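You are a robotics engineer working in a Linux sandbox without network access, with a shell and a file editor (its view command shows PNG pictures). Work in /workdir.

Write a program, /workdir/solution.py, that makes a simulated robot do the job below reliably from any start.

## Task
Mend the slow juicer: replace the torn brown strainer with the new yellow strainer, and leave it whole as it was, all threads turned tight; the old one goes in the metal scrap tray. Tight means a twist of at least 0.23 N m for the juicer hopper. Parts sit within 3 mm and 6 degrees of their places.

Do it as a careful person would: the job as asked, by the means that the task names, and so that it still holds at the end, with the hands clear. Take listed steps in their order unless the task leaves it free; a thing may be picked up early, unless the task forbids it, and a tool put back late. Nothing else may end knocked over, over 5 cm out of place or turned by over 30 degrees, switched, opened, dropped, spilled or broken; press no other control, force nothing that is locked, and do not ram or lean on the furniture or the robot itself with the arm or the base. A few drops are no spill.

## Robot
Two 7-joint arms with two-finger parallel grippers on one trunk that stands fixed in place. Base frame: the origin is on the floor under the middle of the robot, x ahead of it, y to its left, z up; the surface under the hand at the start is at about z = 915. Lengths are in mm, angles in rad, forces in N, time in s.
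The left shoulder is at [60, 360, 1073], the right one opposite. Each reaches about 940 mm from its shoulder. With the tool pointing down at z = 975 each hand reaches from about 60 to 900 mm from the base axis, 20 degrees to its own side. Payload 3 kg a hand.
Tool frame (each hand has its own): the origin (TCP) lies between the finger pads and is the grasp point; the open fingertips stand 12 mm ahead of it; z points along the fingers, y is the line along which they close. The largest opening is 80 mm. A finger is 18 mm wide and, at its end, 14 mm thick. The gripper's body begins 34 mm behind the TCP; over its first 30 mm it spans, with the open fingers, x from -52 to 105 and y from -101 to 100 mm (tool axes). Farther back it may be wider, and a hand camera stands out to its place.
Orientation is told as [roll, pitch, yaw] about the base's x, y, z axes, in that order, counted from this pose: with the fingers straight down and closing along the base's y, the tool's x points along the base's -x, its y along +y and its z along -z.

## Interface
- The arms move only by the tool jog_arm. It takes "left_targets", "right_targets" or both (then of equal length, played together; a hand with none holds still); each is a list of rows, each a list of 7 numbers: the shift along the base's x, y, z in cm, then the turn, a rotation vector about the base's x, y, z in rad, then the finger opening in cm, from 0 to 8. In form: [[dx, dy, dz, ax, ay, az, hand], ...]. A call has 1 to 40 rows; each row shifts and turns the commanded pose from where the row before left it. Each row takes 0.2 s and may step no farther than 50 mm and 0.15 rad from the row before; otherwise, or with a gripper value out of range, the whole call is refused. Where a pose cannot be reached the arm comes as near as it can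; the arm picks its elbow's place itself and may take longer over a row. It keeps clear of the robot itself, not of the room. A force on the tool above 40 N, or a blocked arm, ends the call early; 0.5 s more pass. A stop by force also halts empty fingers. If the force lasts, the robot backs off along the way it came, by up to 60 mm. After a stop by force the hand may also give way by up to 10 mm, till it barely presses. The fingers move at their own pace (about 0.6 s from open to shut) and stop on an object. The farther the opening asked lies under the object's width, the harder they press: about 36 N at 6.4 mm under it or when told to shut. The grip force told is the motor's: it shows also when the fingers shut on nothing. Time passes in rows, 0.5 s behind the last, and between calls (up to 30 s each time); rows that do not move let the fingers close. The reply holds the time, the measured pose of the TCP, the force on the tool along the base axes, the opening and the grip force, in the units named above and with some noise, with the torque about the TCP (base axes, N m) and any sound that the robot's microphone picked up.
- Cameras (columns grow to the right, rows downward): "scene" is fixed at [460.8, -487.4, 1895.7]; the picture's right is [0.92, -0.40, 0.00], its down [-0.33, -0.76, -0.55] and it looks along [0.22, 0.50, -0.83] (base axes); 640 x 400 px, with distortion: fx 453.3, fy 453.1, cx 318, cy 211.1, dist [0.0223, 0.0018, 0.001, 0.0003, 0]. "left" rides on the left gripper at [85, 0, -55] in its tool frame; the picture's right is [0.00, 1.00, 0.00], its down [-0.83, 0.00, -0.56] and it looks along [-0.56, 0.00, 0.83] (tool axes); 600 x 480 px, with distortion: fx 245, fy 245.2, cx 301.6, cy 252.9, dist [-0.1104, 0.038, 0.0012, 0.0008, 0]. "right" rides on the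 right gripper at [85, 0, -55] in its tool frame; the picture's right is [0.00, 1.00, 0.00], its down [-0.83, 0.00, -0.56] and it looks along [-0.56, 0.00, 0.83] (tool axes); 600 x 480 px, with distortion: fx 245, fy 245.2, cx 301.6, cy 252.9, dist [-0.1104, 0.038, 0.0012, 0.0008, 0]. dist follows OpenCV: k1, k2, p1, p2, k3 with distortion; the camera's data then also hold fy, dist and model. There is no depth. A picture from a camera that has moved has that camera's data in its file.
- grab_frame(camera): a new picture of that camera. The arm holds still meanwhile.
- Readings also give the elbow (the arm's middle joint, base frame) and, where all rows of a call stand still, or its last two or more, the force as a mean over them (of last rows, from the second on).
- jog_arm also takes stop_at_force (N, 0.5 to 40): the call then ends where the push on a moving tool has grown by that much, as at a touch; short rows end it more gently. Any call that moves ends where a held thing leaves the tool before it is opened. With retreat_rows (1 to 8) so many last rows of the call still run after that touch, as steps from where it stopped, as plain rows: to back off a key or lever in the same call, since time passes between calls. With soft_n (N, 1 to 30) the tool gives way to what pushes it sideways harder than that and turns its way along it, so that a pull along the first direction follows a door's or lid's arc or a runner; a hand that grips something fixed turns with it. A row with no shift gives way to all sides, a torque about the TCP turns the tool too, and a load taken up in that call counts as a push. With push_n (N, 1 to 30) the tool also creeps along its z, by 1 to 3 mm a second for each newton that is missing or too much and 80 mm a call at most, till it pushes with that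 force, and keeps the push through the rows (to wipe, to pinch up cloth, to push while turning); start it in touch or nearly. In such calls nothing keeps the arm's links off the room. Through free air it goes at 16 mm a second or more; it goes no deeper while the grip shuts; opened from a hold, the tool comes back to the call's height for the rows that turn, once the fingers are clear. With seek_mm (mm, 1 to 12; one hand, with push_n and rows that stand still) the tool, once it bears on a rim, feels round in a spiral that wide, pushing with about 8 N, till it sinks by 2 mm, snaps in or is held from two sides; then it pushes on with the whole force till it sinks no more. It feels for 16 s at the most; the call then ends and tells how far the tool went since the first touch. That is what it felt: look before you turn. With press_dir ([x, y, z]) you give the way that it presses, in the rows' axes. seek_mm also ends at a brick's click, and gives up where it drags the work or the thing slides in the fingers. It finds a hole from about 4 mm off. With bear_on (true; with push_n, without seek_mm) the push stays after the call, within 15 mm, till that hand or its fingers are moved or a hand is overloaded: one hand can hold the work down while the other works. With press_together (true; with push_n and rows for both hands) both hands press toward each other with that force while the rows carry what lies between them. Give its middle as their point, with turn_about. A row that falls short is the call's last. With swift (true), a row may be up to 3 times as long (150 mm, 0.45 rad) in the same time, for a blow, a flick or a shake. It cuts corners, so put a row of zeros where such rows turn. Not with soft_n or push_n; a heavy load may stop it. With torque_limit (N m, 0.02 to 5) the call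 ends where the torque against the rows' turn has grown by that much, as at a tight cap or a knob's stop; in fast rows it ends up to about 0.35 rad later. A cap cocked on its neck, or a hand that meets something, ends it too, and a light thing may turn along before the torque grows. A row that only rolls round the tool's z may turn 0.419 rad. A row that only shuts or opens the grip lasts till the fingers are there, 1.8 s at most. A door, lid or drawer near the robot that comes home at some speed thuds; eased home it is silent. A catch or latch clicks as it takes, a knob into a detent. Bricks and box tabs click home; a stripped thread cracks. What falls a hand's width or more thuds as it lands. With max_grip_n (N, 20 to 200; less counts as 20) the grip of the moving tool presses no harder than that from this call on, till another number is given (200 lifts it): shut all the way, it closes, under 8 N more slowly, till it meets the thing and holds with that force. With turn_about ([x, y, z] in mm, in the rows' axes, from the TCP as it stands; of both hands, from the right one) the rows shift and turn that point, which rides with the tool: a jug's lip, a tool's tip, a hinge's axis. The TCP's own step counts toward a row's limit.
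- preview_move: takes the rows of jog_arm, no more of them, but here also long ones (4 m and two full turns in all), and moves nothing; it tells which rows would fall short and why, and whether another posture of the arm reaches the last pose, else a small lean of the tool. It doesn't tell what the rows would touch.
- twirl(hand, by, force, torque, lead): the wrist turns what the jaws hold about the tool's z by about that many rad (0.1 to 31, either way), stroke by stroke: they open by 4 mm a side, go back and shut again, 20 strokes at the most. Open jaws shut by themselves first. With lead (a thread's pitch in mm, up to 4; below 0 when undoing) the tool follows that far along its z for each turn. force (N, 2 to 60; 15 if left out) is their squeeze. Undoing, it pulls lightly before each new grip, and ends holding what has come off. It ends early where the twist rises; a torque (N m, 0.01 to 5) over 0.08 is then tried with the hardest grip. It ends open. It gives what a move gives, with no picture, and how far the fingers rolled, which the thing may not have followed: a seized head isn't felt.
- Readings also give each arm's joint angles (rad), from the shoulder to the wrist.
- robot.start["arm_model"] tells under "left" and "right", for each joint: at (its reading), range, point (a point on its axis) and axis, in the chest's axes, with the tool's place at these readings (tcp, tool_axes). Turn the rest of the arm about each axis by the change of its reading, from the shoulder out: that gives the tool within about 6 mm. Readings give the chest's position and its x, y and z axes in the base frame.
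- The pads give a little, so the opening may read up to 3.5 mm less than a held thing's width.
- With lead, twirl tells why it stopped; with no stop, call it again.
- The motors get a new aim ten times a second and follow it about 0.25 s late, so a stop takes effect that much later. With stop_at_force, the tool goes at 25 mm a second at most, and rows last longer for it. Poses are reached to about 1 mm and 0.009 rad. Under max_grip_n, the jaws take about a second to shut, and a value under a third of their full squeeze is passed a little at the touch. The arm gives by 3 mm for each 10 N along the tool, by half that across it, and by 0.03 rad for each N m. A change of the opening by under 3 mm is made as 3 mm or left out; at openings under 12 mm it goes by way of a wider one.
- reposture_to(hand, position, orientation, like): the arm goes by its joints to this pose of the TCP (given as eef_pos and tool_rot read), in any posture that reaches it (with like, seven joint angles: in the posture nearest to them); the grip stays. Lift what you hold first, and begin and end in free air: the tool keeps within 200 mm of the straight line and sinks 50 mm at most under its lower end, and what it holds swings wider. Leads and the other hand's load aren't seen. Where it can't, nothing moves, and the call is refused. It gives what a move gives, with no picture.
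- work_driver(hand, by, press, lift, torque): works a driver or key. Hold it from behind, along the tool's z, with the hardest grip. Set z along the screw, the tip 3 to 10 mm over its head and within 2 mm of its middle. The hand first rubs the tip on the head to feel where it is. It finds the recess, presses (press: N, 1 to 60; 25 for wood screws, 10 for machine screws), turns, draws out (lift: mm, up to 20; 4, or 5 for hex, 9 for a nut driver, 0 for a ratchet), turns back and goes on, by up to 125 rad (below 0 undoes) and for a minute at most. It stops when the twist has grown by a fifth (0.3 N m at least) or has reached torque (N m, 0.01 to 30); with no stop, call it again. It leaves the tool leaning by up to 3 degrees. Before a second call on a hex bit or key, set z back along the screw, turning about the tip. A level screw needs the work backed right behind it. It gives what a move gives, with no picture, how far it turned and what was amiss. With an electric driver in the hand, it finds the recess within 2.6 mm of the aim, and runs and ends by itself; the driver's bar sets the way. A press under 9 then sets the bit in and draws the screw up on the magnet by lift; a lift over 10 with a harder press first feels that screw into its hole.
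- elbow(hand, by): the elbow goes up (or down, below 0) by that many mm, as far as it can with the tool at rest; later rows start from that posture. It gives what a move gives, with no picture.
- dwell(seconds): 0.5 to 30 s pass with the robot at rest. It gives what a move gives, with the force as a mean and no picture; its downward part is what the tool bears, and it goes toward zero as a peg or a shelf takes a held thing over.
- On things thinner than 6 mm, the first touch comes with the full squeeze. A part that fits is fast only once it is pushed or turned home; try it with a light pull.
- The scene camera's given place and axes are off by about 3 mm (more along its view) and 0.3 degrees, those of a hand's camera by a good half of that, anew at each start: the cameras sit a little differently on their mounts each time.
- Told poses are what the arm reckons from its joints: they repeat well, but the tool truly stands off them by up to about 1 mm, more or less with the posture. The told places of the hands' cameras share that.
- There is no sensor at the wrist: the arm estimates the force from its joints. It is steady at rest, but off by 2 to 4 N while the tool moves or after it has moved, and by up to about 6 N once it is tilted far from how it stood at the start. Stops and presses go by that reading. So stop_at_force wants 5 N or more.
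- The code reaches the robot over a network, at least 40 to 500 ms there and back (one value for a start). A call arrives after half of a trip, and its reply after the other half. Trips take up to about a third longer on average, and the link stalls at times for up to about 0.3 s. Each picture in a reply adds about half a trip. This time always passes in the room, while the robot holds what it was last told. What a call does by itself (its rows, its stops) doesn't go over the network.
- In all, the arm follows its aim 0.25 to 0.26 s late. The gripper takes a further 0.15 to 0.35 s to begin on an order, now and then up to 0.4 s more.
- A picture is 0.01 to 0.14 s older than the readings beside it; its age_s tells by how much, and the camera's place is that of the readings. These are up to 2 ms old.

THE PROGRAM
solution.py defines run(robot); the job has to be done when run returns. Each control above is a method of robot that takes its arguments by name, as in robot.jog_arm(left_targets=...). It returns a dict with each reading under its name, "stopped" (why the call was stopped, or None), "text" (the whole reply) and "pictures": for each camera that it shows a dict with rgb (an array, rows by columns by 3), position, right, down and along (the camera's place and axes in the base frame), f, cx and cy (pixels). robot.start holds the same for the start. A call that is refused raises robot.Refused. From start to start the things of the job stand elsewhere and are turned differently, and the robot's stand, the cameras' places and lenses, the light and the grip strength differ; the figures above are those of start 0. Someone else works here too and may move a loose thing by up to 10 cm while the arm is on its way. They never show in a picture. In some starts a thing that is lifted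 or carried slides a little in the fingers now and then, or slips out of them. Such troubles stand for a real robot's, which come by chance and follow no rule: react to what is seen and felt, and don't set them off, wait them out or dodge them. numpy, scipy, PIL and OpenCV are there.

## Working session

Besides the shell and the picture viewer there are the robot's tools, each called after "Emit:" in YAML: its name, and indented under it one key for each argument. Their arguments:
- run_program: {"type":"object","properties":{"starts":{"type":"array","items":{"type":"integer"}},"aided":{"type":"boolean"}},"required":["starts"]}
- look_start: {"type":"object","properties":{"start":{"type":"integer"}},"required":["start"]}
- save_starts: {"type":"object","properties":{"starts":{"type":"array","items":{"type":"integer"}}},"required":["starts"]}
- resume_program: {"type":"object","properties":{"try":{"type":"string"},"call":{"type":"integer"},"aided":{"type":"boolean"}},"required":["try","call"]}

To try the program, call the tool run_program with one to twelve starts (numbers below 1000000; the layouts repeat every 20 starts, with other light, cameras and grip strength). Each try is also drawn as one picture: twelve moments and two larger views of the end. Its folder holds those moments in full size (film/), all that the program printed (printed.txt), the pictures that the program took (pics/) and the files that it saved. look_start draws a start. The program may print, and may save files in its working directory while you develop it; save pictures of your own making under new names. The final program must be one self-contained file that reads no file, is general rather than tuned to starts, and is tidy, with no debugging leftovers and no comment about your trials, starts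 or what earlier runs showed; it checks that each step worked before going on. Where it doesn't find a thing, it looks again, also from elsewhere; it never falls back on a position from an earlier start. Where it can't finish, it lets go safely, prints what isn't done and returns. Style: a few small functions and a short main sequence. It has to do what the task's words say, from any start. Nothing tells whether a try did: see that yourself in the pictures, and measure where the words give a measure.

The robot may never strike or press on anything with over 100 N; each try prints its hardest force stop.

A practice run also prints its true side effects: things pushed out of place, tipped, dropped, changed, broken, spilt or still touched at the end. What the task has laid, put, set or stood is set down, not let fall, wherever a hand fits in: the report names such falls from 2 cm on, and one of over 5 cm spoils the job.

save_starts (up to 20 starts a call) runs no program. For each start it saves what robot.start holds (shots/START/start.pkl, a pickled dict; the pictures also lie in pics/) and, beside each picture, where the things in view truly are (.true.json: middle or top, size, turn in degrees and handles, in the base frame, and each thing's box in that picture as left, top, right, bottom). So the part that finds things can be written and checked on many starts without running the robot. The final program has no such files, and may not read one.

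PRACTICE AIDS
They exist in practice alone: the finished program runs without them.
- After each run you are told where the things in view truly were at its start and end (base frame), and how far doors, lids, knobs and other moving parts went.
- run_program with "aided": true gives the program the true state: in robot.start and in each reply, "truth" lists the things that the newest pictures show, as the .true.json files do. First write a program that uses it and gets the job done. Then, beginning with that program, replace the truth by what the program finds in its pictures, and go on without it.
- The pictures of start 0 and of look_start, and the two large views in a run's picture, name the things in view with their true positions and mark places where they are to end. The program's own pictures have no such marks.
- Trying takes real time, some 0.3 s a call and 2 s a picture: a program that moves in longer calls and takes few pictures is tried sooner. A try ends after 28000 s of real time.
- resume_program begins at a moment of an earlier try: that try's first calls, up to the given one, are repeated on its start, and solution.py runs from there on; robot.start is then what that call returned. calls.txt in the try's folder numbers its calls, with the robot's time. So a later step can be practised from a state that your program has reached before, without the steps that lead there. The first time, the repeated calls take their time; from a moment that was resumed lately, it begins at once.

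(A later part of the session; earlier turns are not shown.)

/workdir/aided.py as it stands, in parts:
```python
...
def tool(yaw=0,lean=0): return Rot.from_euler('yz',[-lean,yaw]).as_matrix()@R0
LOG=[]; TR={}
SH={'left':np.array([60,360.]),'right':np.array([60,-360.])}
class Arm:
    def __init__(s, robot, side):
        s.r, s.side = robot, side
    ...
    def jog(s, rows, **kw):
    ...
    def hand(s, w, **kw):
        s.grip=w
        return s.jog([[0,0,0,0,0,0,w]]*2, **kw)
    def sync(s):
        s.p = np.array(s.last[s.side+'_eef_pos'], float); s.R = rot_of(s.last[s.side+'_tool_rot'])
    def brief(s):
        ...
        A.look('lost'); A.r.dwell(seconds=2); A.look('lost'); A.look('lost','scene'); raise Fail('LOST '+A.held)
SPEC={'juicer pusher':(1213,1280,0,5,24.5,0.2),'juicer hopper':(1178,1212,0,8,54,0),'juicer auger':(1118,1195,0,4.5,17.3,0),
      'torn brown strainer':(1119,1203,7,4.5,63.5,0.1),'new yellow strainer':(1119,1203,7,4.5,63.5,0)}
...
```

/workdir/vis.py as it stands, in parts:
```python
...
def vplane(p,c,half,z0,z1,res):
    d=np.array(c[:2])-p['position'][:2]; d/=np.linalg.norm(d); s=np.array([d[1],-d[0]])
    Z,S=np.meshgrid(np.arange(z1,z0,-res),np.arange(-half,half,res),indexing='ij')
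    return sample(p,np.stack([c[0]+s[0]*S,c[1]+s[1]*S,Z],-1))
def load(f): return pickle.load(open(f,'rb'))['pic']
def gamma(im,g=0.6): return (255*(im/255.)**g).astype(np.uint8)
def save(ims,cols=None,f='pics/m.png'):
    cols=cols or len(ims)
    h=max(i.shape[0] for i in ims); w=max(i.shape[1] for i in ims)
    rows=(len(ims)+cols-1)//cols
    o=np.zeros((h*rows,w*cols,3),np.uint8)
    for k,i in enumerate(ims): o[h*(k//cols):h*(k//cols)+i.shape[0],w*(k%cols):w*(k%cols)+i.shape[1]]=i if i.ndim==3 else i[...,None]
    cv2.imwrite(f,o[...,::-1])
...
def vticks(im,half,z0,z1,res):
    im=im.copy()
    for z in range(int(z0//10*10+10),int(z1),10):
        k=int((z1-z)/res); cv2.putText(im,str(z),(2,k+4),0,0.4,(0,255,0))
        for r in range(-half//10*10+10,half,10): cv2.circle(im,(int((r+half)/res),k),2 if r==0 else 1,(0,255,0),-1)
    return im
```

Emit:
run_program:
  starts: [1,2,8,12,17,25]
  aided: true

```text
start 1: the program ran to its end; ended at 266 s after 196 calls; force stops 0; side effects: none; picture: runs/011_start1/film.png
truly, at the start (base frame, mm): slow juicer middle [554.0, 112.0, 1017.0], turned -91.0 degrees; new yellow strainer middle [474.0, 363.0, 958.0], turned -16.0 degrees; juicer pusher middle [554.0, 113.0, 1180.0], turned -91.0 degrees; juicer hopper middle [554.0, 113.0, 1152.0], turned -91.0 degrees; torn brown strainer middle [554.0, 113.0, 1082.0], turned -91.0 degrees; scrap tray top [503.0, -164.0, 919.0], turned -97.0 degrees; metal scrap tray middle [503.0, -164.0, 929.0], turned -97.0 degrees; small white board middle [562.0, 382.0, 919.0], turned -94.0 degrees
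truly, at the end (base frame, mm): slow juicer middle [554.0, 112.0, 1017.0], turned -97.0 degrees; juicer auger middle [554.0, 112.0, 1092.0], turned -96.0 degrees; juicer pusher middle [554.0, 113.0, 1180.0], turned -90.0 degrees; juicer hopper middle [554.0, 113.0, 1152.0], turned -67.0 degrees; torn brown strainer middle [503.0, -164.0, 955.0], turned -110.0 degrees; scrap tray top [503.0, -164.0, 919.0], turned -97.0 degrees; small white board middle [562.0, 382.0, 919.0], turned -94.0 degrees; metal scrap tray middle [503.0, -164.0, 929.0], turned -97.0 degrees
truly, parts that move: salad spinner lid turns from 0 (shut) to 100 (open) degrees: -0 at the start, -0 to -0 on the way, -0 at the end; hand coffee mill crank turns from 0 (shut) to 360 (open) degrees: 0 at the start, 0 to 0 on the way, 0 at the end; salad spinner basket turns from 0 (shut) to 90 (open) degrees: 0 at the start, 0 to 0 on the way, 0 at the end; hand coffee mill grounds drawer slides from 0 (shut) to 75 (open) mm: 0 at the start, 0 to 0 on the way, 0 at the end; salad spinner crank turns from 0 (shut) to 360 (open) degrees: -0 at the start, -0 to -0 on the way, -0 at the end
5.0, 511.7, 1125.0] r=[0.002, -0.201, 0.216] F=[-1.3, -0.2, -0.2] Tz=0.02 w=49.5 g=0.2 stop=None
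l t=238.5 p=[773.5, 519.8, 1037.9] r=[0.002, -0.201, 0.215] F=[0.4, 0.8, 0.4] Tz=0.03 w=49.5 g=0.1 stop=None
l t=239.9 p=[774.2, 520.3, 1014.7] r=[-0.005, -0.196, 0.225] F=[0.1, 0.7, -0.1] Tz=0.04 w=49.5 g=0.1 stop=None
l t=240.8 p=[773.4, 519.7, 1013.4] r=[0.002, -0.201, 0.224] F=[-0.3, 0.2, 0.2] Tz=0.1 w=49.5 g=0.1 stop=None
l t=241.7 p=[774.1, 519.7, 1014.3] r=[0.002, -0.201, 0.215] F=[-0.2, -0.5, -1.1] Tz=0.04 w=49.5 g=0.1 stop=None
l t=243.7 p=[773.8, 519.6, 989.5] r=[0.002, -0.203, 0.215] F=[-2.0, 0.1, 2.1] Tz=0.07 w=49.5 g=0.2 stop=None
l t=245.2 p=[774.1, 519.6, 990.0] r=[-0.002, -0.202, 0.215] F=[-1.3, -0.4, 3.9] Tz=-0.01 w=24.3 g=29.9 stop=None
   HELD regrasp_pusher juicer pusher [ 6.1  0.3 34.5] 0 -51.0
l t=246.7 p=[773.9, 519.6, 1009.3] r=[0.0, -0.202, 0.215] F=[-0.2, -0.1, -0.9] Tz=-0.16 w=24.3 g=30.0 stop=None
      h [ 5.9  0.2 34.8] 0 -51.0
   HELD up1_pusher juicer pusher [ 5.9  0.2 34.8] 0 -51.0
l t=248.3 p=[774.1, 520.0, 1098.8] r=[0.0, -0.202, 0.215] F=[-1.8, 1.4, -0.9] Tz=-0.08 w=24.3 g=30.0 stop=None
      h [ 6.1 -0.2 34.3] 0 -51.0
l t=251.0 p=[608.2, 293.9, 1279.6] r=[-0.003, -0.199, -0.459] F=[0.3, 0.4, -0.6] Tz=-0.03 w=24.2 g=29.3 stop=None
      h [ 5.7 -0.3 34.1] 0 -90.0
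   HELD ingate_pusher juicer pusher [ 6.2  0.5 34. ] 0 -90.0
l t=253.3 p=[554.3, 113.5, 1279.9] r=[0.002, -0.2, -0.466] F=[0.2, 0.8, -1.7] Tz=-0.08 w=24.3 g=30.2 stop=None
      h [ 6.1 -0.2 34.4] 0 -90.0
l t=254.2 p=[554.2, 113.3, 1280.1] r=[0.002, -0.2, -0.466] F=[0.1, 0.7, -1.7] Tz=-0.08 w=24.2 g=30.0 stop=None
      h [ 6.1  0.  34.6] 0 -90.0
   HELD inover_pusher juicer pusher [ 6.1  0.  34.6] 0 -90.0
l t=260.2 p=[553.8, 112.9, 1215.4] r=[0.002, -0.2, -0.466] F=[-0.1, -0.2, 1.1] Tz=0.08 w=24.3 g=29.8 stop=stopped in row 25 (left hand): the force on the tool changed by as much as was asked; the commanded pose now l
      h [ 6.9  0.1 34.7] 0 -90.0
   HELD seat_pusher juicer pusher [ 6.9  0.1 34.7] 0 -90.0
l t=262.1 p=[553.7, 112.9, 1215.4] r=[0.002, -0.2, -0.466] F=[-0.3, -0.5, 0.9] Tz=0.09 w=50.3 g=0.0 stop=None
      h [ 6.8  0.2 34.7] 0 -90.0
l t=263.4 p=[553.8, 112.5, 1259.3] r=[0.002, -0.2, -0.466] F=[-0.5, -0.4, -1.1] Tz=-0.08 w=50.3 g=0.1 stop=None
      h [15.8  0.4 77.7] 0 -90.0
   HELD done_pusher juicer pusher [15.8  0.4 77.7] 0 -90.0
l t=265.7 p=[608.2, 294.8, 1281.5] r=[-0.002, -0.203, -0.466] F=[-0.9, 0.5, -0.7] Tz=-0.03 w=50.3 g=0.0 stop=None
END

start 2: the program ran to its end; ended at 238 s after 193 calls; force stops 0; side effects: none; picture: runs/011_start2/film.png
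truly, at the start (base frame, mm): slow juicer middle [523.0, 131.0, 1017.0], turned -95.0 degrees; new yellow strainer middle [553.0, 457.0, 958.0], turned -150.0 degrees; juicer pusher middle [523.0, 132.0, 1180.0], turned -95.0 degrees; juicer hopper middle [523.0, 132.0, 1152.0], turned -95.0 degrees; torn brown strainer middle [523.0, 132.0, 1082.0], turned -95.0 degrees; scrap tray top [516.0, -132.0, 919.0], turned -113.0 degrees; metal scrap tray middle [516.0, -132.0, 929.0], turned -113.0 degrees
truly, at the end (base frame, mm): slow juicer middle [522.0, 130.0, 1017.0], turned -97.0 degrees; new yellow strainer middle [553.0, 457.0, 958.0], turned -150.0 degrees; juicer auger middle [522.0, 131.0, 1092.0], turned -96.0 degrees; juicer pusher middle [523.0, 131.0, 1180.0], turned -93.0 degrees; juicer hopper middle [522.0, 131.0, 1152.0], turned -68.0 degrees; torn brown strainer middle [517.0, -132.0, 955.0], turned -115.0 degrees; scrap tray top [516.0, -132.0, 919.0], turned -113.0 degrees; small white board middle [573.0, 361.0, 919.0], turned -106.0 degrees; metal scrap tray middle [516.0, -132.0, 929.0], turned -113.0 degrees
truly, parts that move: salad spinner lid turns from 0 (shut) to 100 (open) degrees: -0 at the start, -0 to -0 on the way, -0 at the end; hand coffee mill crank turns from 0 (shut) to 360 (open) degrees: 0 at the start, 0 to 0 on the way, 0 at the end; salad spinner basket turns from 0 (shut) to 90 (open) degrees: 0 at the start, 0 to 0 on the way, 0 at the end; hand coffee mill grounds drawer slides from 0 (shut) to 75 (open) mm: 0 at the start, 0 to 0 on the way, 0 at the end; salad spinner crank turns from 0 (shut) to 360 (open) degrees: -0 at the start, -0 to -0 on the way, -0 at the end
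.1] r=[0.002, -0.2, 0.222] F=[0.3, 0.1, -1.2] Tz=-0.09 w=50.0 g=0.1 stop=None
l t=213.2 p=[776.4, 520.2, 1037.2] r=[0.002, -0.199, 0.22] F=[0.4, 0.7, -0.8] Tz=-0.08 w=50.0 g=0.0 stop=None
l t=214.2 p=[776.3, 520.3, 1015.0] r=[0.002, -0.2, 0.22] F=[-0.1, 0.3, -1.5] Tz=-0.13 w=50.0 g=0.1 stop=None
l t=215.0 p=[775.3, 519.6, 1013.9] r=[-0.007, -0.204, 0.222] F=[-0.1, -0.1, -2.1] Tz=-0.08 w=50.0 g=0.0 stop=None
l t=215.8 p=[776.0, 520.0, 1013.5] r=[0.002, -0.199, 0.211] F=[-0.2, -0.1, -1.8] Tz=-0.07 w=50.0 g=0.0 stop=None
l t=217.6 p=[776.2, 520.2, 988.9] r=[0.0, -0.201, 0.211] F=[0.1, -1.1, 2.2] Tz=0.05 w=50.0 g=0.0 stop=None
l t=219.5 p=[776.5, 520.4, 990.0] r=[0.0, -0.197, 0.213] F=[-0.5, -1.2, 3.4] Tz=0.13 w=24.1 g=35.3 stop=None
   HELD regrasp_pusher juicer pusher [ 6.5 -0.5 34.4] 0 -54.0
l t=220.7 p=[775.9, 520.3, 1007.8] r=[-0.003, -0.195, 0.213] F=[0.1, -0.3, -1.6] Tz=-0.22 w=24.1 g=34.9 stop=None
      h [ 5.8 -0.4 34.3] 0 -54.0
   HELD up1_pusher juicer pusher [ 5.8 -0.4 34.3] 0 -54.0
l t=222.1 p=[776.3, 519.5, 1097.4] r=[-0.003, -0.194, 0.213] F=[-0.8, -0.3, -1.9] Tz=-0.09 w=24.1 g=36.0 stop=None
      h [ 6.1 -0.5 33.9] 0 -54.0
l t=224.7 p=[574.0, 313.6, 1280.0] r=[0.002, -0.206, -0.454] F=[0.2, 0.7, -2.5] Tz=-0.07 w=24.1 g=35.7 stop=None
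      h [ 6.  -0.2 34.5] 1 -92.0
   HELD ingate_pusher juicer pusher [ 5.8 -0.2 33.5] 1 -92.0
l t=226.7 p=[523.3, 132.0, 1281.1] r=[0.003, -0.199, -0.461] F=[-0.9, 1.0, -0.8] Tz=-0.16 w=24.1 g=34.9 stop=None
      h [ 5.9 -0.7 34.6] 0 -93.0
l t=227.5 p=[523.4, 131.8, 1280.0] r=[0.003, -0.199, -0.461] F=[-1.3, 0.7, -0.8] Tz=-0.05 w=24.1 g=34.8 stop=None
      h [ 6.  -0.6 34.5] 0 -93.0
   HELD inover_pusher juicer pusher [ 6.  -0.6 34.5] 0 -93.0
l t=233.4 p=[522.8, 131.6, 1214.9] r=[0.003, -0.201, -0.461] F=[-1.2, -0.6, -0.8] Tz=0.05 w=24.1 g=35.5 stop=stopped in row 25 (left hand): the force on the tool changed by as much as was asked; the commanded pose now l
      h [ 6.5 -0.6 34.3] 0 -93.0
   HELD seat_pusher juicer pusher [ 6.5 -0.6 34.3] 0 -93.0
l t=234.8 p=[522.8, 131.6, 1214.9] r=[0.003, -0.199, -0.461] F=[-1.1, -0.5, -1.3] Tz=-0.02 w=50.0 g=0.0 stop=None
      h [ 6.5 -0.6 34.3] 0 -93.0
l t=236.0 p=[522.3, 131.9, 1259.6] r=[0.003, -0.201, -0.461] F=[-0.1, 0.1, -2.0] Tz=-0.16 w=50.0 g=0.1 stop=None
      h [14.9 -0.7 78.2] 0 -93.0
   HELD done_pusher juicer pusher [14.9 -0.7 78.2] 0 -93.0
l t=238.0 p=[573.3, 311.7, 1279.9] r=[-0.005, -0.195, -0.454] F=[-0.5, -1.1, -1.4] Tz=-0.18 w=50.0 g=0.1 stop=None
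END

start 8: the program ran to its end; ended at 304 s after 221 calls; force stops 2, the hardest at 40 N; side effects: none; picture: runs/011_start8/film.png
truly, at the start (base frame, mm): slow juicer middle [575.0, 50.0, 1017.0], turned -74.0 degrees; new yellow strainer middle [570.0, 297.0, 960.0], turned 123.0 degrees; juicer pusher middle [574.0, 51.0, 1180.0], turned -74.0 degrees; juicer hopper middle [574.0, 51.0, 1152.0], turned -74.0 degrees; torn brown strainer middle [574.0, 51.0, 1082.0], turned -74.0 degrees; scrap tray top [552.0, -236.0, 919.0], turned -80.0 degrees
truly, at the end (base frame, mm): slow juicer middle [574.0, 50.0, 1017.0], turned -80.0 degrees; new yellow strainer middle [574.0, 51.0, 1082.0], turned 93.0 degrees; juicer pusher middle [575.0, 51.0, 1180.0], turned -73.0 degrees; juicer hopper middle [574.0, 51.0, 1152.0], turned -50.0 degrees; torn brown strainer middle [553.0, -235.0, 955.0], turned -99.0 degrees; scrap tray top [552.0, -236.0, 919.0], turned -80.0 degrees; small white board middle [634.0, 304.0, 919.0], turned -82.0 degrees; metal scrap tray middle [552.0, -236.0, 929.0], turned -80.0 degrees
truly, parts that move: hand coffee mill crank turns from 0 (shut) to 360 (open) degrees: 0 at the start, 0 to 0 on the way, 0 at the end; salad spinner lid turns from 0 (shut) to 100 (open) degrees: -0 at the start, -0 to -0 on the way, -0 at the end; hand coffee mill grounds drawer slides from 0 (shut) to 75 (open) mm: 0 at the start, 0 to 0 on the way, 0 at the end; salad spinner basket turns from 0 (shut) to 90 (open) degrees: 0 at the start, 0 to 0 on the way, 0 at the end; salad spinner crank turns from 0 (shut) to 360 (open) degrees: -0 at the start, -0 to -0 on the way, -0 at the end
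.201, 0.216] F=[0.6, 0.5, -1.0] Tz=-0.02 w=49.8 g=0.0 stop=None
l t=275.3 p=[774.6, 519.9, 1038.2] r=[0.004, -0.201, 0.216] F=[-0.7, 0.9, 0.1] Tz=-0.05 w=49.8 g=0.1 stop=None
l t=276.8 p=[775.6, 519.8, 1014.0] r=[0.004, -0.201, 0.225] F=[1.2, 0.7, -1.0] Tz=0.01 w=49.8 g=0.0 stop=None
l t=277.8 p=[775.0, 520.0, 1013.8] r=[-0.005, -0.201, 0.218] F=[1.0, -0.5, -1.0] Tz=0.01 w=49.8 g=0.0 stop=None
l t=279.7 p=[774.5, 520.4, 988.9] r=[-0.005, -0.201, 0.218] F=[0.1, -1.6, 1.6] Tz=0.05 w=49.8 g=0.0 stop=None
l t=281.3 p=[774.7, 519.7, 989.9] r=[-0.002, -0.202, 0.216] F=[0.7, -1.6, 4.5] Tz=-0.04 w=24.1 g=36.1 stop=None
   HELD regrasp_pusher juicer pusher [ 6.7  0.3 34.3] 0 -29.0
l t=282.8 p=[774.3, 519.8, 1008.2] r=[-0.003, -0.201, 0.218] F=[-0.4, 0.7, -0.4] Tz=-0.16 w=24.1 g=36.4 stop=None
      h [ 6.3  0.1 34.6] 0 -29.0
   HELD up1_pusher juicer pusher [ 6.3  0.1 34.6] 0 -29.0
l t=284.5 p=[774.3, 519.7, 1098.5] r=[-0.003, -0.201, 0.218] F=[-0.4, 0.3, -1.0] Tz=-0.08 w=24.1 g=35.6 stop=None
      h [ 6.2  0.2 34. ] 0 -29.0
l t=287.4 p=[645.2, 226.4, 1278.6] r=[-0.005, -0.197, -0.536] F=[1.2, 1.4, 0.4] Tz=-0.03 w=24.1 g=36.4 stop=None
      h [ 5.9  0.2 34.1] 0 -72.0
   HELD ingate_pusher juicer pusher [ 6.5 -0.3 33. ] 0 -72.0
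l t=289.8 p=[573.0, 50.8, 1280.6] r=[0.005, -0.204, -0.541] F=[0.4, 1.1, -0.2] Tz=-0.03 w=24.1 g=35.8 stop=None
      h [ 5.8 -0.3 34.1] 0 -72.0
l t=290.7 p=[574.6, 51.7, 1279.7] r=[0.0, -0.197, -0.541] F=[-0.4, 0.2, -0.1] Tz=0.03 w=24.1 g=36.2 stop=None
      h [ 6.1 -0.4 34.2] 0 -72.0
l t=291.7 p=[573.7, 50.1, 1280.8] r=[0.0, -0.199, -0.541] F=[-0.1, 0.5, 0.1] Tz=-0.03 w=24.1 g=35.5 stop=None
      h [ 6.6  0.1 34.2] 0 -72.0
   HELD inover_pusher juicer pusher [ 6.6  0.1 34.2] 0 -73.0
l t=297.8 p=[574.2, 51.3, 1214.6] r=[0.0, -0.199, -0.541] F=[-0.2, 0.0, 0.5] Tz=-0.15 w=24.1 g=35.7 stop=stopped in row 25 (left hand): the force on the tool changed by as much as was asked; the commanded pose now l
      h [ 6.   0.2 34.1] 0 -73.0
   HELD seat_pusher juicer pusher [ 6.   0.2 34.1] 0 -73.0
l t=299.8 p=[574.2, 51.3, 1214.6] r=[0.0, -0.199, -0.541] F=[-0.4, 0.0, 0.2] Tz=-0.17 w=50.0 g=0.1 stop=None
      h [ 6.   0.2 34.1] 0 -73.0
l t=301.1 p=[572.5, 50.3, 1259.5] r=[0.0, -0.199, -0.541] F=[-1.8, 0.1, 0.5] Tz=-0.11 w=50.0 g=0.0 stop=None
      h [14.   1.9 78.3] 0 -73.0
   HELD done_pusher juicer pusher [14.   1.9 78.3] 0 -73.0
l t=303.4 p=[644.7, 227.0, 1280.6] r=[-0.002, -0.199, -0.541] F=[-0.1, 1.1, 0.1] Tz=-0.05 w=50.0 g=0.1 stop=None
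END

start 12: the program ran to its end; ended at 267 s after 194 calls; force stops 0; side effects: none; picture: runs/011_start12/film.png
truly, at the start (base frame, mm): slow juicer middle [576.0, 41.0, 1017.0], turned -98.0 degrees; new yellow strainer middle [542.0, 243.0, 957.0], turned -180.0 degrees; juicer pusher middle [576.0, 42.0, 1180.0], turned -98.0 degrees; juicer hopper middle [576.0, 42.0, 1152.0], turned -98.0 degrees; torn brown strainer middle [576.0, 42.0, 1082.0], turned -98.0 degrees; scrap tray top [537.0, -183.0, 919.0], turned -90.0 degrees
truly, at the end (base frame, mm): slow juicer middle [576.0, 42.0, 1017.0], turned -103.0 degrees; new yellow strainer middle [542.0, 243.0, 957.0], turned -180.0 degrees; juicer auger middle [576.0, 42.0, 1092.0], turned -102.0 degrees; juicer pusher middle [577.0, 42.0, 1180.0], turned -98.0 degrees; juicer hopper middle [576.0, 43.0, 1152.0], turned -72.0 degrees; torn brown strainer middle [539.0, -180.0, 955.0], turned -136.0 degrees; scrap tray top [537.0, -183.0, 919.0], turned -90.0 degrees; small white board middle [589.0, 335.0, 919.0], turned -91.0 degrees; metal scrap tray middle [537.0, -183.0, 929.0], turned -90.0 degrees
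truly, parts that move: hand coffee mill crank turns from 0 (shut) to 360 (open) degrees: 0 at the start, 0 to 0 on the way, 0 at the end; salad spinner lid turns from 0 (shut) to 100 (open) degrees: -0 at the start, -0 to -0 on the way, -0 at the end; hand coffee mill grounds drawer slides from 0 (shut) to 75 (open) mm: 0 at the start, 0 to 0 on the way, 0 at the end; salad spinner basket turns from 0 (shut) to 90 (open) degrees: 0 at the start, 0 to 0 on the way, 0 at the end; salad spinner crank turns from 0 (shut) to 360 (open) degrees: -0 at the start, -0 to -0 on the way, -0 at the end
0.203, 0.22] F=[-0.1, -0.8, -0.5] Tz=-0.06 w=50.0 g=0.1 stop=None
l t=238.9 p=[776.5, 520.7, 1037.8] r=[0.0, -0.203, 0.22] F=[0.2, -0.1, 1.1] Tz=-0.1 w=50.0 g=0.2 stop=None
l t=240.2 p=[775.7, 521.2, 1015.0] r=[0.005, -0.194, 0.218] F=[-0.7, 0.0, 0.1] Tz=-0.1 w=50.0 g=0.1 stop=None
l t=241.1 p=[775.8, 521.2, 1013.9] r=[0.0, -0.204, 0.22] F=[-0.1, 0.0, -0.8] Tz=-0.04 w=50.0 g=0.1 stop=None
l t=243.0 p=[775.6, 520.8, 988.7] r=[-0.002, -0.203, 0.22] F=[0.3, -0.5, 2.0] Tz=0.0 w=50.0 g=0.1 stop=None
l t=244.6 p=[775.6, 520.4, 989.5] r=[-0.003, -0.202, 0.227] F=[0.9, -1.3, 4.4] Tz=-0.01 w=24.1 g=26.0 stop=None
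   HELD regrasp_pusher juicer pusher [ 5.5  0.4 34.1] 0 -55.0
l t=246.1 p=[775.8, 520.6, 1007.4] r=[-0.005, -0.202, 0.227] F=[1.1, 0.7, -2.3] Tz=0.0 w=24.1 g=26.4 stop=None
      h [ 5.7  0.3 34. ] 0 -55.0
   HELD up1_pusher juicer pusher [ 5.7  0.3 34. ] 0 -55.0
l t=247.8 p=[775.5, 521.3, 1097.4] r=[-0.003, -0.202, 0.227] F=[0.9, -0.7, -2.0] Tz=-0.07 w=24.1 g=25.9 stop=None
      h [ 6.3  0.7 33.8] 0 -55.0
l t=250.7 p=[649.2, 216.5, 1280.8] r=[0.005, -0.199, -0.553] F=[0.8, -0.1, -1.5] Tz=-0.16 w=24.1 g=26.1 stop=None
      h [ 6.5  0.7 34.2] 0 -99.0
   HELD ingate_pusher juicer pusher [ 6.5  0.7 34.2] 0 -99.0
l t=253.0 p=[576.4, 41.4, 1279.3] r=[-0.004, -0.199, -0.557] F=[0.4, 0.6, -0.6] Tz=-0.1 w=24.1 g=26.1 stop=None
      h [ 5.2  0.6 33.9] 0 -99.0
l t=254.0 p=[575.3, 42.5, 1280.2] r=[-0.005, -0.2, -0.548] F=[0.0, -0.7, -0.9] Tz=-0.05 w=24.1 g=25.8 stop=None
      h [ 5.1  0.6 33.9] 0 -99.0
l t=254.9 p=[576.7, 42.1, 1280.2] r=[0.009, -0.197, -0.552] F=[-0.6, -0.7, -1.2] Tz=-0.06 w=24.1 g=26.0 stop=None
      h [ 5.6  0.3 33.8] 1 -99.0
   HELD inover_pusher juicer pusher [ 5.6  0.3 33.8] 1 -99.0
l t=261.1 p=[575.7, 42.0, 1214.8] r=[0.009, -0.197, -0.549] F=[-0.5, -0.4, 1.3] Tz=0.1 w=24.1 g=26.6 stop=stopped in row 25 (left hand): the force on the tool changed by as much as was asked; the commanded pose now l
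      h [ 5.7  0.4 34.3] 1 -99.0
   HELD seat_pusher juicer pusher [ 5.7  0.4 34.3] 1 -99.0
l t=263.0 p=[575.7, 41.9, 1214.8] r=[0.007, -0.197, -0.549] F=[-0.3, -0.9, 0.5] Tz=0.09 w=50.3 g=0.1 stop=None
      h [ 5.8  0.5 34.3] 0 -98.0
l t=264.4 p=[576.3, 42.7, 1259.8] r=[0.007, -0.197, -0.549] F=[-0.3, -0.4, -0.6] Tz=-0.07 w=50.3 g=0.0 stop=None
      h [14.7 -0.8 78.4] 0 -98.0
   HELD done_pusher juicer pusher [14.7 -0.8 78.4] 0 -98.0
l t=266.7 p=[649.1, 217.9, 1280.9] r=[0.0, -0.206, -0.56] F=[1.1, -0.2, -0.7] Tz=-0.1 w=50.3 g=0.1 stop=None
END

start 17: the program ran to its end; ended at 263 s after 220 calls; force stops 1, the hardest at 40 N; side effects: none; picture: runs/011_start17/film.png
truly, at the start (base frame, mm): slow juicer middle [577.0, 60.0, 1017.0], turned -126.0 degrees; new yellow strainer middle [584.0, 374.0, 960.0], turned -96.0 degrees; juicer pusher middle [578.0, 61.0, 1180.0], turned -126.0 degrees; juicer hopper middle [578.0, 61.0, 1152.0], turned -126.0 degrees; torn brown strainer middle [578.0, 61.0, 1082.0], turned -126.0 degrees; scrap tray top [585.0, -227.0, 919.0], turned -78.0 degrees
truly, at the end (base frame, mm): slow juicer middle [577.0, 60.0, 1017.0], turned -132.0 degrees; new yellow strainer middle [577.0, 61.0, 1082.0], turned -113.0 degrees; juicer pusher middle [579.0, 61.0, 1180.0], turned -126.0 degrees; juicer hopper middle [578.0, 61.0, 1152.0], turned -102.0 degrees; torn brown strainer middle [585.0, -226.0, 955.0], turned -151.0 degrees; scrap tray top [585.0, -227.0, 919.0], turned -78.0 degrees; small white board middle [613.0, 309.0, 919.0], turned -90.0 degrees; metal scrap tray middle [585.0, -227.0, 929.0], turned -78.0 degrees
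truly, parts that move: hand coffee mill crank turns from 0 (shut) to 360 (open) degrees: 0 at the start, 0 to 0 on the way, 0 at the end; salad spinner lid turns from 0 (shut) to 100 (open) degrees: -0 at the start, -0 to -0 on the way, -0 at the end; hand coffee mill grounds drawer slides from 0 (shut) to 75 (open) mm: 0 at the start, 0 to 0 on the way, 0 at the end; salad spinner basket turns from 0 (shut) to 90 (open) degrees: 0 at the start, 0 to 0 on the way, 0 at the end; salad spinner crank turns from 0 (shut) to 360 (open) degrees: -0 at the start, -0 to -0 on the way, -0 at the end
 -102.0
l t=235.2 p=[646.2, 238.6, 1213.4] r=[-0.002, 0.003, -0.515] F=[0.0, -1.0, -0.2] Tz=-0.09 w=79.9 g=0.0 stop=None
l t=237.7 p=[735.7, 511.3, 1124.4] r=[0.007, -0.203, 0.213] F=[0.0, 1.2, -0.2] Tz=0.01 w=49.9 g=0.0 stop=None
l t=239.3 p=[775.2, 519.3, 1038.0] r=[-0.002, -0.203, 0.221] F=[0.2, 1.0, -0.1] Tz=0.1 w=49.9 g=0.1 stop=None
l t=240.4 p=[775.5, 519.9, 1014.2] r=[-0.004, -0.194, 0.224] F=[-0.3, 0.7, -0.7] Tz=0.06 w=49.9 g=0.1 stop=None
l t=241.2 p=[774.3, 520.1, 1014.5] r=[0.003, -0.201, 0.215] F=[0.0, -0.2, -0.1] Tz=0.06 w=49.9 g=0.1 stop=None
l t=242.0 p=[774.7, 520.4, 1013.5] r=[0.003, -0.201, 0.215] F=[-0.1, -0.6, 0.3] Tz=0.09 w=49.9 g=0.0 stop=None
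l t=243.9 p=[775.2, 519.8, 988.7] r=[0.003, -0.201, 0.215] F=[0.1, -0.3, 1.1] Tz=0.05 w=49.9 g=0.1 stop=None
l t=245.3 p=[774.9, 520.4, 989.6] r=[0.0, -0.201, 0.222] F=[0.2, 0.1, 2.6] Tz=-0.01 w=24.2 g=36.9 stop=None
   HELD regrasp_pusher juicer pusher [ 5.9 -0.6 34.1] 0 -83.0
l t=246.4 p=[775.2, 520.2, 1008.5] r=[0.002, -0.202, 0.222] F=[1.2, -0.3, -0.7] Tz=-0.27 w=24.2 g=36.5 stop=None
      h [ 6.   0.5 34. ] 0 -83.0
   HELD up1_pusher juicer pusher [ 6.   0.5 34. ] 0 -83.0
l t=247.8 p=[775.2, 520.2, 1097.3] r=[0.002, -0.201, 0.222] F=[-0.3, 0.6, -2.1] Tz=-0.12 w=24.2 g=37.0 stop=None
      h [ 6.1 -0.4 33.8] 0 -83.0
l t=250.6 p=[645.6, 237.6, 1280.2] r=[-0.003, -0.204, -0.523] F=[0.1, 0.8, -1.6] Tz=-0.04 w=24.2 g=36.8 stop=None
      h [ 5.4  0.3 33.8] 0 -126.0
   HELD ingate_pusher juicer pusher [ 6.3 -0.2 33.6] 0 -126.0
l t=252.6 p=[578.0, 61.3, 1280.1] r=[0.0, -0.197, -0.53] F=[0.5, 0.9, -1.1] Tz=-0.06 w=24.2 g=37.5 stop=None
      h [ 5.7  0.2 33.6] 0 -126.0
   HELD inover_pusher juicer pusher [ 5.7  0.2 33.6] 0 -126.0
l t=258.4 p=[577.9, 61.2, 1214.4] r=[-0.002, -0.199, -0.528] F=[-0.8, 1.2, 0.0] Tz=-0.06 w=24.2 g=36.8 stop=stopped in row 25 (left hand): the force on the tool changed by as much as was asked; the commanded pose now l
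      h [ 5.8  0.4 33.9] 0 -126.0
   HELD seat_pusher juicer pusher [ 5.8  0.4 33.9] 0 -126.0
l t=259.9 p=[578.0, 61.2, 1214.4] r=[-0.002, -0.199, -0.528] F=[-1.0, 1.0, 0.0] Tz=-0.08 w=50.2 g=0.1 stop=None
      h [ 5.9  0.4 33.9] 0 -126.0
l t=261.1 p=[577.7, 60.5, 1259.7] r=[-0.002, -0.197, -0.53] F=[0.7, 1.0, -1.5] Tz=-0.17 w=50.2 g=0.1 stop=None
      h [14.7  1.2 78.3] 0 -126.0
   HELD done_pusher juicer pusher [14.7  1.2 78.3] 0 -126.0
l t=263.1 p=[645.0, 238.2, 1281.0] r=[-0.002, -0.199, -0.523] F=[0.7, 0.0, -0.6] Tz=-0.19 w=50.2 g=0.1 stop=None
END

start 25: the program ran to its end; ended at 252 s after 219 calls; force stops 0; side effects: none; picture: runs/011_start25/film.png
truly, at the start (base frame, mm): slow juicer middle [585.0, 153.0, 1017.0], turned -83.0 degrees; new yellow strainer middle [576.0, 370.0, 960.0], turned 167.0 degrees; juicer pusher middle [585.0, 154.0, 1180.0], turned -83.0 degrees; juicer hopper middle [585.0, 154.0, 1152.0], turned -83.0 degrees; torn brown strainer middle [585.0, 154.0, 1082.0], turned -83.0 degrees; scrap tray top [553.0, -108.0, 919.0], turned -72.0 degrees; small white board middle [589.0, 420.0, 919.0], turned -55.0 degrees
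truly, at the end (base frame, mm): slow juicer middle [585.0, 154.0, 1017.0], turned -89.0 degrees; new yellow strainer middle [585.0, 155.0, 1082.0], turned 137.0 degrees; juicer pusher middle [585.0, 155.0, 1180.0], turned -82.0 degrees; juicer hopper middle [585.0, 155.0, 1152.0], turned -59.0 degrees; torn brown strainer middle [552.0, -108.0, 955.0], turned -99.0 degrees; scrap tray top [553.0, -108.0, 919.0], turned -72.0 degrees; small white board middle [589.0, 420.0, 919.0], turned -55.0 degrees; metal scrap tray middle [553.0, -108.0, 929.0], turned -72.0 degrees
truly, parts that move: salad spinner lid turns from 0 (shut) to 100 (open) degrees: -0 at the start, -0 to -0 on the way, -0 at the end; salad spinner basket turns from 0 (shut) to 90 (open) degrees: 0 at the start, 0 to 0 on the way, 0 at the end; hand coffee mill crank turns from 0 (shut) to 360 (open) degrees: 0 at the start, 0 to 0 on the way, 0 at the end; salad spinner crank turns from 0 (shut) to 360 (open) degrees: -0 at the start, -0 to -0 on the way, -0 at the end; hand coffee mill grounds drawer slides from 0 (shut) to 75 (open) mm: 0 at the start, 0 to 0 on the way, 0 at the end
one
l t=226.6 p=[736.6, 511.2, 1125.3] r=[0.004, -0.199, 0.211] F=[2.5, 1.8, -1.0] Tz=0.07 w=49.8 g=0.1 stop=None
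l t=228.1 p=[774.5, 519.7, 1037.6] r=[0.003, -0.201, 0.218] F=[1.4, 1.6, -1.1] Tz=0.05 w=49.8 g=0.0 stop=None
l t=229.1 p=[775.1, 520.3, 1014.7] r=[-0.001, -0.206, 0.229] F=[0.6, 1.0, -1.0] Tz=0.09 w=49.8 g=0.0 stop=None
l t=229.9 p=[774.8, 519.2, 1013.7] r=[-0.001, -0.192, 0.22] F=[0.6, 0.7, -0.3] Tz=0.13 w=49.8 g=0.0 stop=None
l t=230.6 p=[775.4, 520.4, 1014.6] r=[-0.002, -0.206, 0.22] F=[0.2, 1.4, -0.4] Tz=0.17 w=49.8 g=0.1 stop=None
l t=232.4 p=[775.4, 520.2, 989.0] r=[-0.003, -0.206, 0.22] F=[2.3, 1.8, -0.1] Tz=0.17 w=49.8 g=0.0 stop=None
l t=233.8 p=[775.4, 520.0, 989.5] r=[-0.002, -0.206, 0.22] F=[2.0, 1.1, 2.0] Tz=0.27 w=24.2 g=33.8 stop=None
   HELD regrasp_pusher juicer pusher [ 7.4  0.2 33.7] 0 -49.0
l t=235.0 p=[774.9, 520.4, 1008.2] r=[-0.002, -0.206, 0.22] F=[2.3, 1.3, -1.8] Tz=0.09 w=24.2 g=33.8 stop=None
      h [ 7.9 -0.1 33.3] 0 -49.0
   HELD up1_pusher juicer pusher [ 7.9 -0.1 33.3] 0 -49.0
l t=236.2 p=[775.1, 520.6, 1099.2] r=[-0.002, -0.204, 0.22] F=[2.7, 1.5, 0.0] Tz=0.08 w=24.2 g=34.1 stop=None
      h [ 6.9  0.5 33.5] 0 -49.0
l t=238.6 p=[624.4, 338.5, 1278.8] r=[0.0, -0.203, -0.381] F=[4.0, 0.0, -1.1] Tz=0.09 w=24.2 g=33.8 stop=None
      h [ 7.6  0.3 34. ] 0 -83.0
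   HELD ingate_pusher juicer pusher [ 7.6  0.3 34. ] 0 -83.0
l t=240.4 p=[584.6, 153.2, 1281.2] r=[-0.004, -0.201, -0.37] F=[3.1, 2.2, -2.3] Tz=0.05 w=24.2 g=34.8 stop=None
      h [ 7.7  0.7 33.3] 0 -82.0
l t=241.2 p=[585.2, 154.1, 1279.8] r=[0.004, -0.203, -0.37] F=[3.4, 2.2, -2.1] Tz=0.02 w=24.2 g=34.1 stop=None
      h [ 7.5  0.6 34. ] 0 -82.0
   HELD inover_pusher juicer pusher [ 7.5  0.6 34. ] 0 -82.0
l t=246.9 p=[585.4, 154.4, 1214.5] r=[0.004, -0.203, -0.37] F=[2.9, 0.4, 0.3] Tz=0.13 w=24.2 g=33.9 stop=stopped in row 25 (left hand): the force on the tool changed by as much as was asked; the commanded pose now l
      h [ 7.5  0.3 33.7] 0 -82.0
   HELD seat_pusher juicer pusher [ 7.5  0.3 33.7] 0 -82.0
l t=248.7 p=[585.4, 154.4, 1214.4] r=[0.004, -0.203, -0.37] F=[2.7, 0.1, 0.2] Tz=0.14 w=50.2 g=0.1 stop=None
      h [ 7.5  0.3 33.6] 0 -82.0
l t=249.9 p=[584.6, 154.6, 1259.8] r=[0.005, -0.197, -0.372] F=[0.9, 0.4, -0.8] Tz=0.02 w=50.2 g=0.0 stop=None
      h [15.4  0.1 78.3] 0 -82.0
   HELD done_pusher juicer pusher [15.4  0.1 78.3] 0 -82.0
l t=251.7 p=[622.7, 341.3, 1280.1] r=[0.0, -0.199, -0.375] F=[0.9, -0.3, 1.1] Tz=0.15 w=50.2 g=0.1 stop=None
END
```

```bash
cd /workdir; for d in runs/011*; do echo == $d; grep -E "MOVED|LOST|SHORT|>>|END|Error" $d/printed.txt | cut -c1-200; done
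```

```text
== runs/011_start1
END
== runs/011_start12
END
== runs/011_start17
END
== runs/011_start2
END
== runs/011_start25
END
== runs/011_start8
END
```

```bash
cd /workdir; for d in runs/011_start8 runs/011_start17; do grep -B4 -A3 "passed its limit" $d/printed.txt | cut -c1-190; echo; done; cat > held.py <<'E'
import re,sys,glob
import numpy as np
for d in sorted(glob.glob(sys.argv[1])):
    ref=None;out=[]
    for l in open(d+'/printed.txt'):
        m=re.match(r'\s+HELD (\S+) .*?\[(.*)\] (\d+)',l)
        if not m: continue
        n=m.group(1); v=np.array(m.group(2).split(),float)
        if 'grasp' in n: ref=v; continue
        if n.startswith(('done','parked')): continue
        if np.linalg.norm(v-ref)>2 or int(m.group(3))>1: out.append((n,np.round(v-ref,1).tolist(),m.group(3)))
    print(d,out)
E
python3 held.py 'runs/01[01]*'
```

```text
r t=137.2 p=[551.9, -236.2, 1006.8] r=[0.007, -0.1, 0.248] F=[0.1, 1.4, -2.4] Tz=-0.17 w=63.2 g=0.1 stop=None
      h [ 2.6 -0.3 36.7] 0 -98.0
r t=139.5 p=[552.2, -236.0, 992.2] r=[0.007, -0.098, 0.248] F=[0.1, 0.4, -1.7] Tz=0.14 w=63.2 g=0.1 stop=stopped in row 8 (right hand): the force on the tool changed by as much as was asked;
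      h [ 2.9 -0.5 37.1] 0 -98.0
r t=140.6 p=[552.2, -236.0, 992.5] r=[0.007, -0.099, 0.248] F=[0.0, 1.2, -1.7] Tz=-0.06 w=43.5 g=0.3 stop=stopped in row 1 (right hand): the force on the tool passed its limit at 40 N (the r
      h [ 2.7  0.5 37.4] 0 -99.0
r t=141.9 p=[551.7, -235.8, 1062.6] r=[0.007, -0.099, 0.248] F=[0.9, 0.1, -1.6] Tz=-0.1 w=43.5 g=0.1 stop=None
      h [  9.2  -0.3 107.2] 0 -99.0
--
l t=204.7 p=[790.0, 249.7, 1002.6] r=[0.007, 0.0, -0.152] F=[1.5, 0.8, 0.1] Tz=-0.12 w=44.9 g=0.0 stop=None
l t=205.7 p=[790.1, 248.5, 1003.7] r=[-0.002, -0.003, -0.152] F=[1.4, 0.3, 0.5] Tz=-0.07 w=44.9 g=0.1 stop=None
l t=206.6 p=[789.8, 248.6, 1002.8] r=[-0.002, -0.003, -0.152] F=[1.0, 0.7, 0.4] Tz=-0.07 w=44.9 g=0.0 stop=None
l t=208.6 p=[789.9, 249.0, 976.8] r=[-0.002, -0.003, -0.152] F=[1.1, 1.6, 0.3] Tz=-0.01 w=44.9 g=0.1 stop=None
l t=209.9 p=[790.2, 249.0, 977.1] r=[-0.002, -0.002, -0.152] F=[0.4, 1.8, 2.4] Tz=0.07 w=22.3 g=0.1 stop=stopped in row 1 (left hand): the force on the tool passed its limit at 40 N (the rea
   HELD regrasp_auger juicer auger [ 0.1 -1.  26.1] 0 -53.0
l t=212.0 p=[789.9, 248.9, 997.5] r=[-0.002, -0.003, -0.152] F=[0.2, 0.4, -0.7] Tz=-0.17 w=16.9 g=36.0 stop=None
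      h [-0.1 -0.8 34.5] 0 -53.0

r t=118.9 p=[585.4, -226.6, 1007.0] r=[0.004, -0.098, 0.243] F=[1.2, 0.9, 2.1] Tz=0.14 w=62.9 g=0.0 stop=None
      h [ 5.  -0.2 35.7] 1 -151.0
r t=121.1 p=[585.7, -226.4, 991.5] r=[0.004, -0.098, 0.243] F=[1.0, 0.2, 2.5] Tz=0.16 w=62.9 g=0.0 stop=stopped in row 8 (right hand): the force on the tool changed by as much as was asked; 
      h [ 4.4 -0.6 36.2] 0 -151.0
r t=122.2 p=[585.8, -226.6, 992.2] r=[0.005, -0.098, 0.243] F=[2.6, 0.7, 1.7] Tz=0.03 w=42.9 g=0.0 stop=stopped in row 1 (right hand): the force on the tool passed its limit at 40 N (the rea
      h [ 4.3  0.6 37. ] 0 -151.0
r t=123.4 p=[585.4, -226.6, 1062.0] r=[0.005, -0.098, 0.243] F=[1.2, 2.8, 1.1] Tz=0.03 w=46.0 g=0.1 stop=None
      h [1.070e+01 1.000e-01 1.065e+02] 0 -151.0

runs/010_start3 []
runs/010_start7 [('up1_auger', [-0.3, 0.0, 20.1], '0'), ('lost', [-0.3, 0.0, 20.1], '0'), ('lost', [-0.3, 0.0, 20.1], '0'), ('lost', [-0.3, 0.0, 20.1], '0')]
runs/011_start1 []
runs/011_start12 []
runs/011_start17 []
runs/011_start2 []
runs/011_start25 []
runs/011_start8 [('up1_auger', [-0.2, 0.2, 8.4], '0'), ('ingate_auger', [-0.2, 0.6, 8.1], '0'), ('inover_auger', [0.1, 0.6, 7.8], '0'), ('inlow_auger', [0.7, 0.1, 8.6], '0'), ('seat_auger', [0.0, 0.0, 8.4], '1')]
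```

```bash
cd /workdir; python3 -c "
from vis import *
r=0.25
def v(f,c,z0,z1,half=80): return vticks(gamma(vplane(load(f),c,half,z0,z1,r)),half,z0,z1,r)
save([v('runs/003_start0/a0.pkl',(605,89),1090,1240),v('runs/003_start0/a2.pkl',(605,89.8),1170,1320),v('runs/006_start0/e0.pkl',(605,89),1100,1250),
v('runs/006_start0/e2.pkl',(605.4,88.2),1100,1250),v('runs/007_start0/f3.pkl',(605,90),1100,1250),v('runs/007_start0/f3.pkl',(605,89),990,1140)],3)
"
```

```text
(no output)
```

View /workdir/pics/m.png

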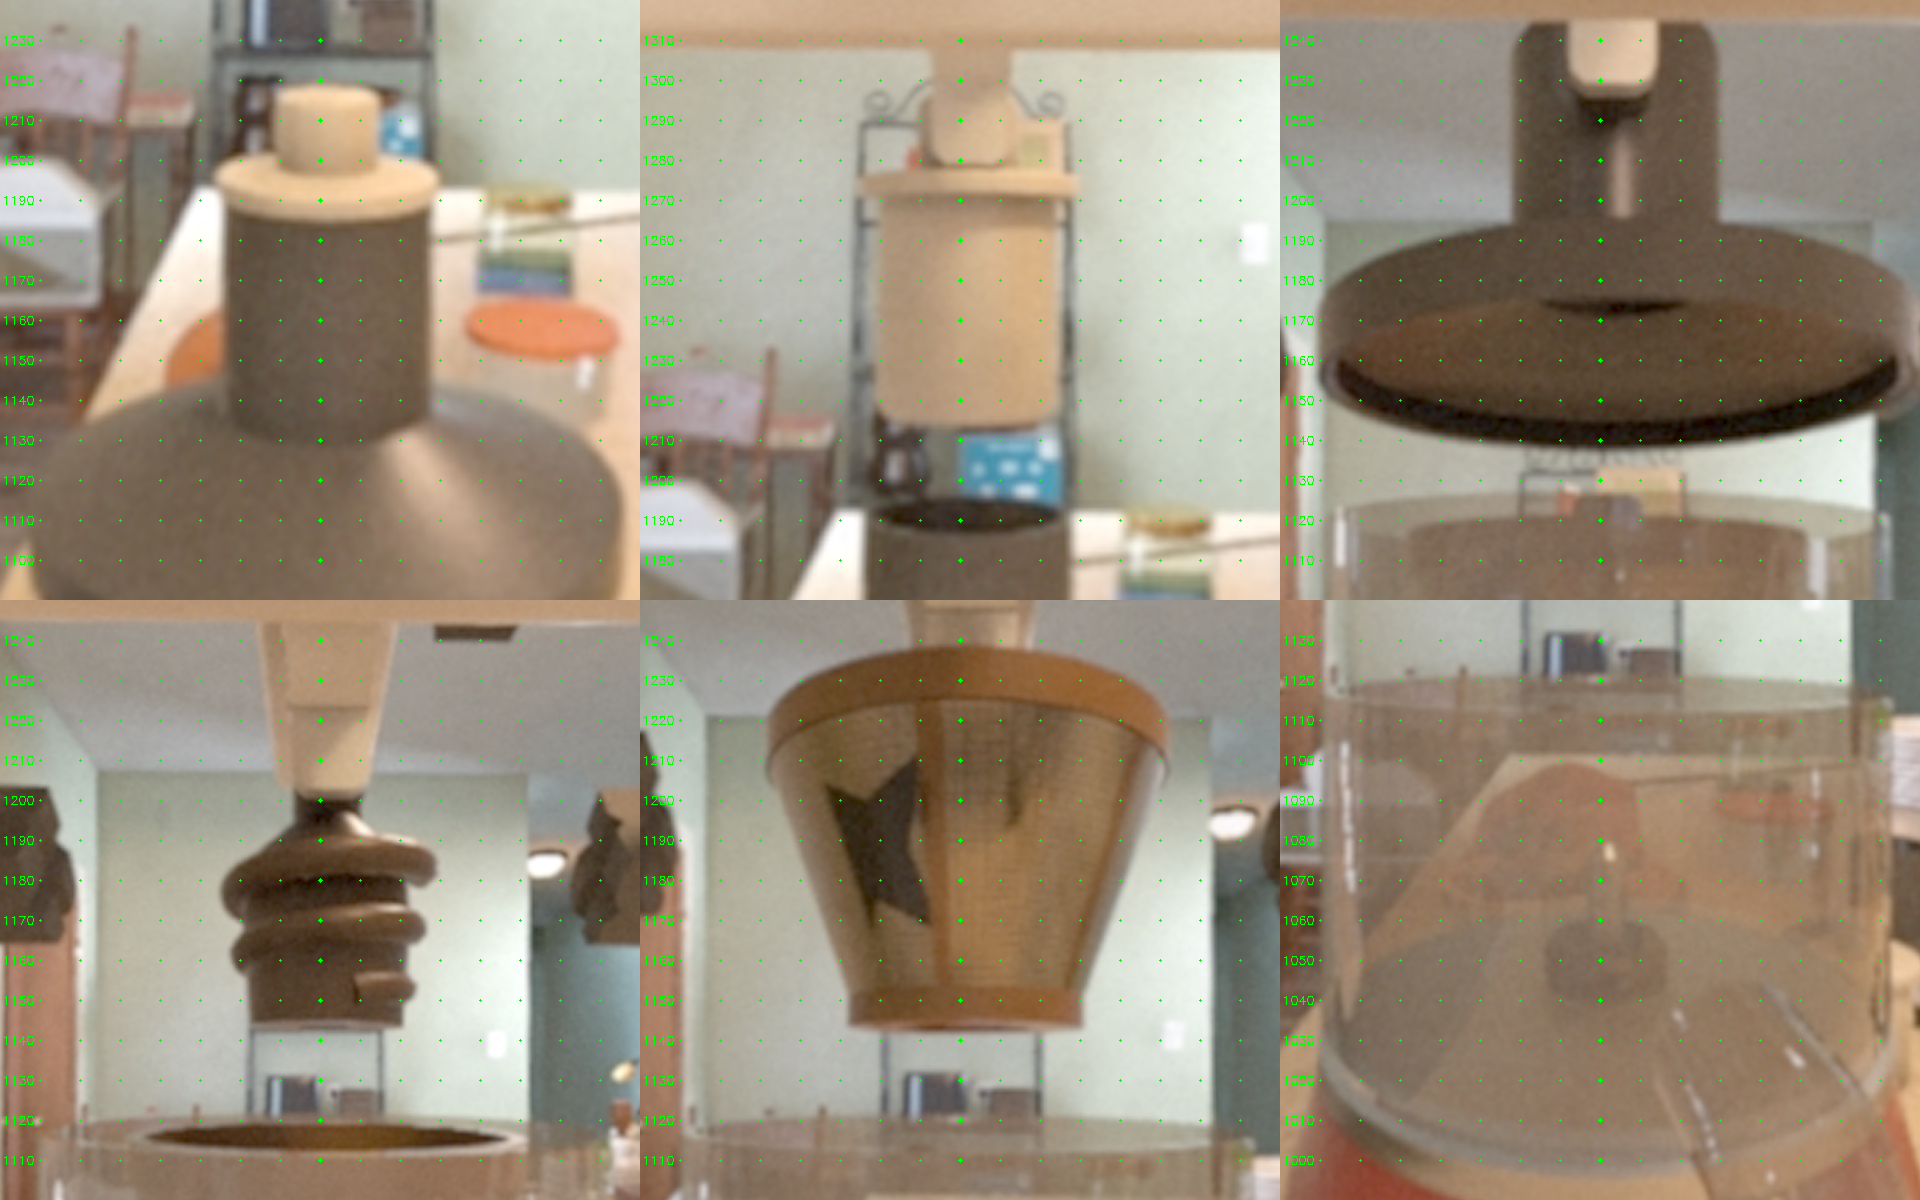

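```bash
cd /workdir; python3 - <<'E'
s=open('aided.py').read()
s=s.replace("'juicer pusher':(1213,1280","'juicer pusher':(1215.5,1281").replace("'juicer auger':(1118,1195","'juicer auger':(1122,1198")
s=s.replace("LOG=[]; TR={}","LOG=[]; TR={}\nimport builtins\nOUT=open('out.txt','w')\ndef print(*a): builtins.print(*a,file=OUT,flush=True)")
s=s.replace("""        s.grip=w
        return s.jog([[0,0,0,0,0,0,w]]*2, **kw)""","""        s.grip=w
        r=s.jog([[0,0,0,0,0,0,w]]*2, **kw)
        if r['stopped']: r=s.jog([[0,0,0,0,0,0,w]]*2, **kw)
        return r""")
open('aided.py','w').write(s)
E
sed -i "s#d+'/printed.txt'#d+'/out.txt'#" held.py; cp aided.py solution.py
```

```text
(no output)
```

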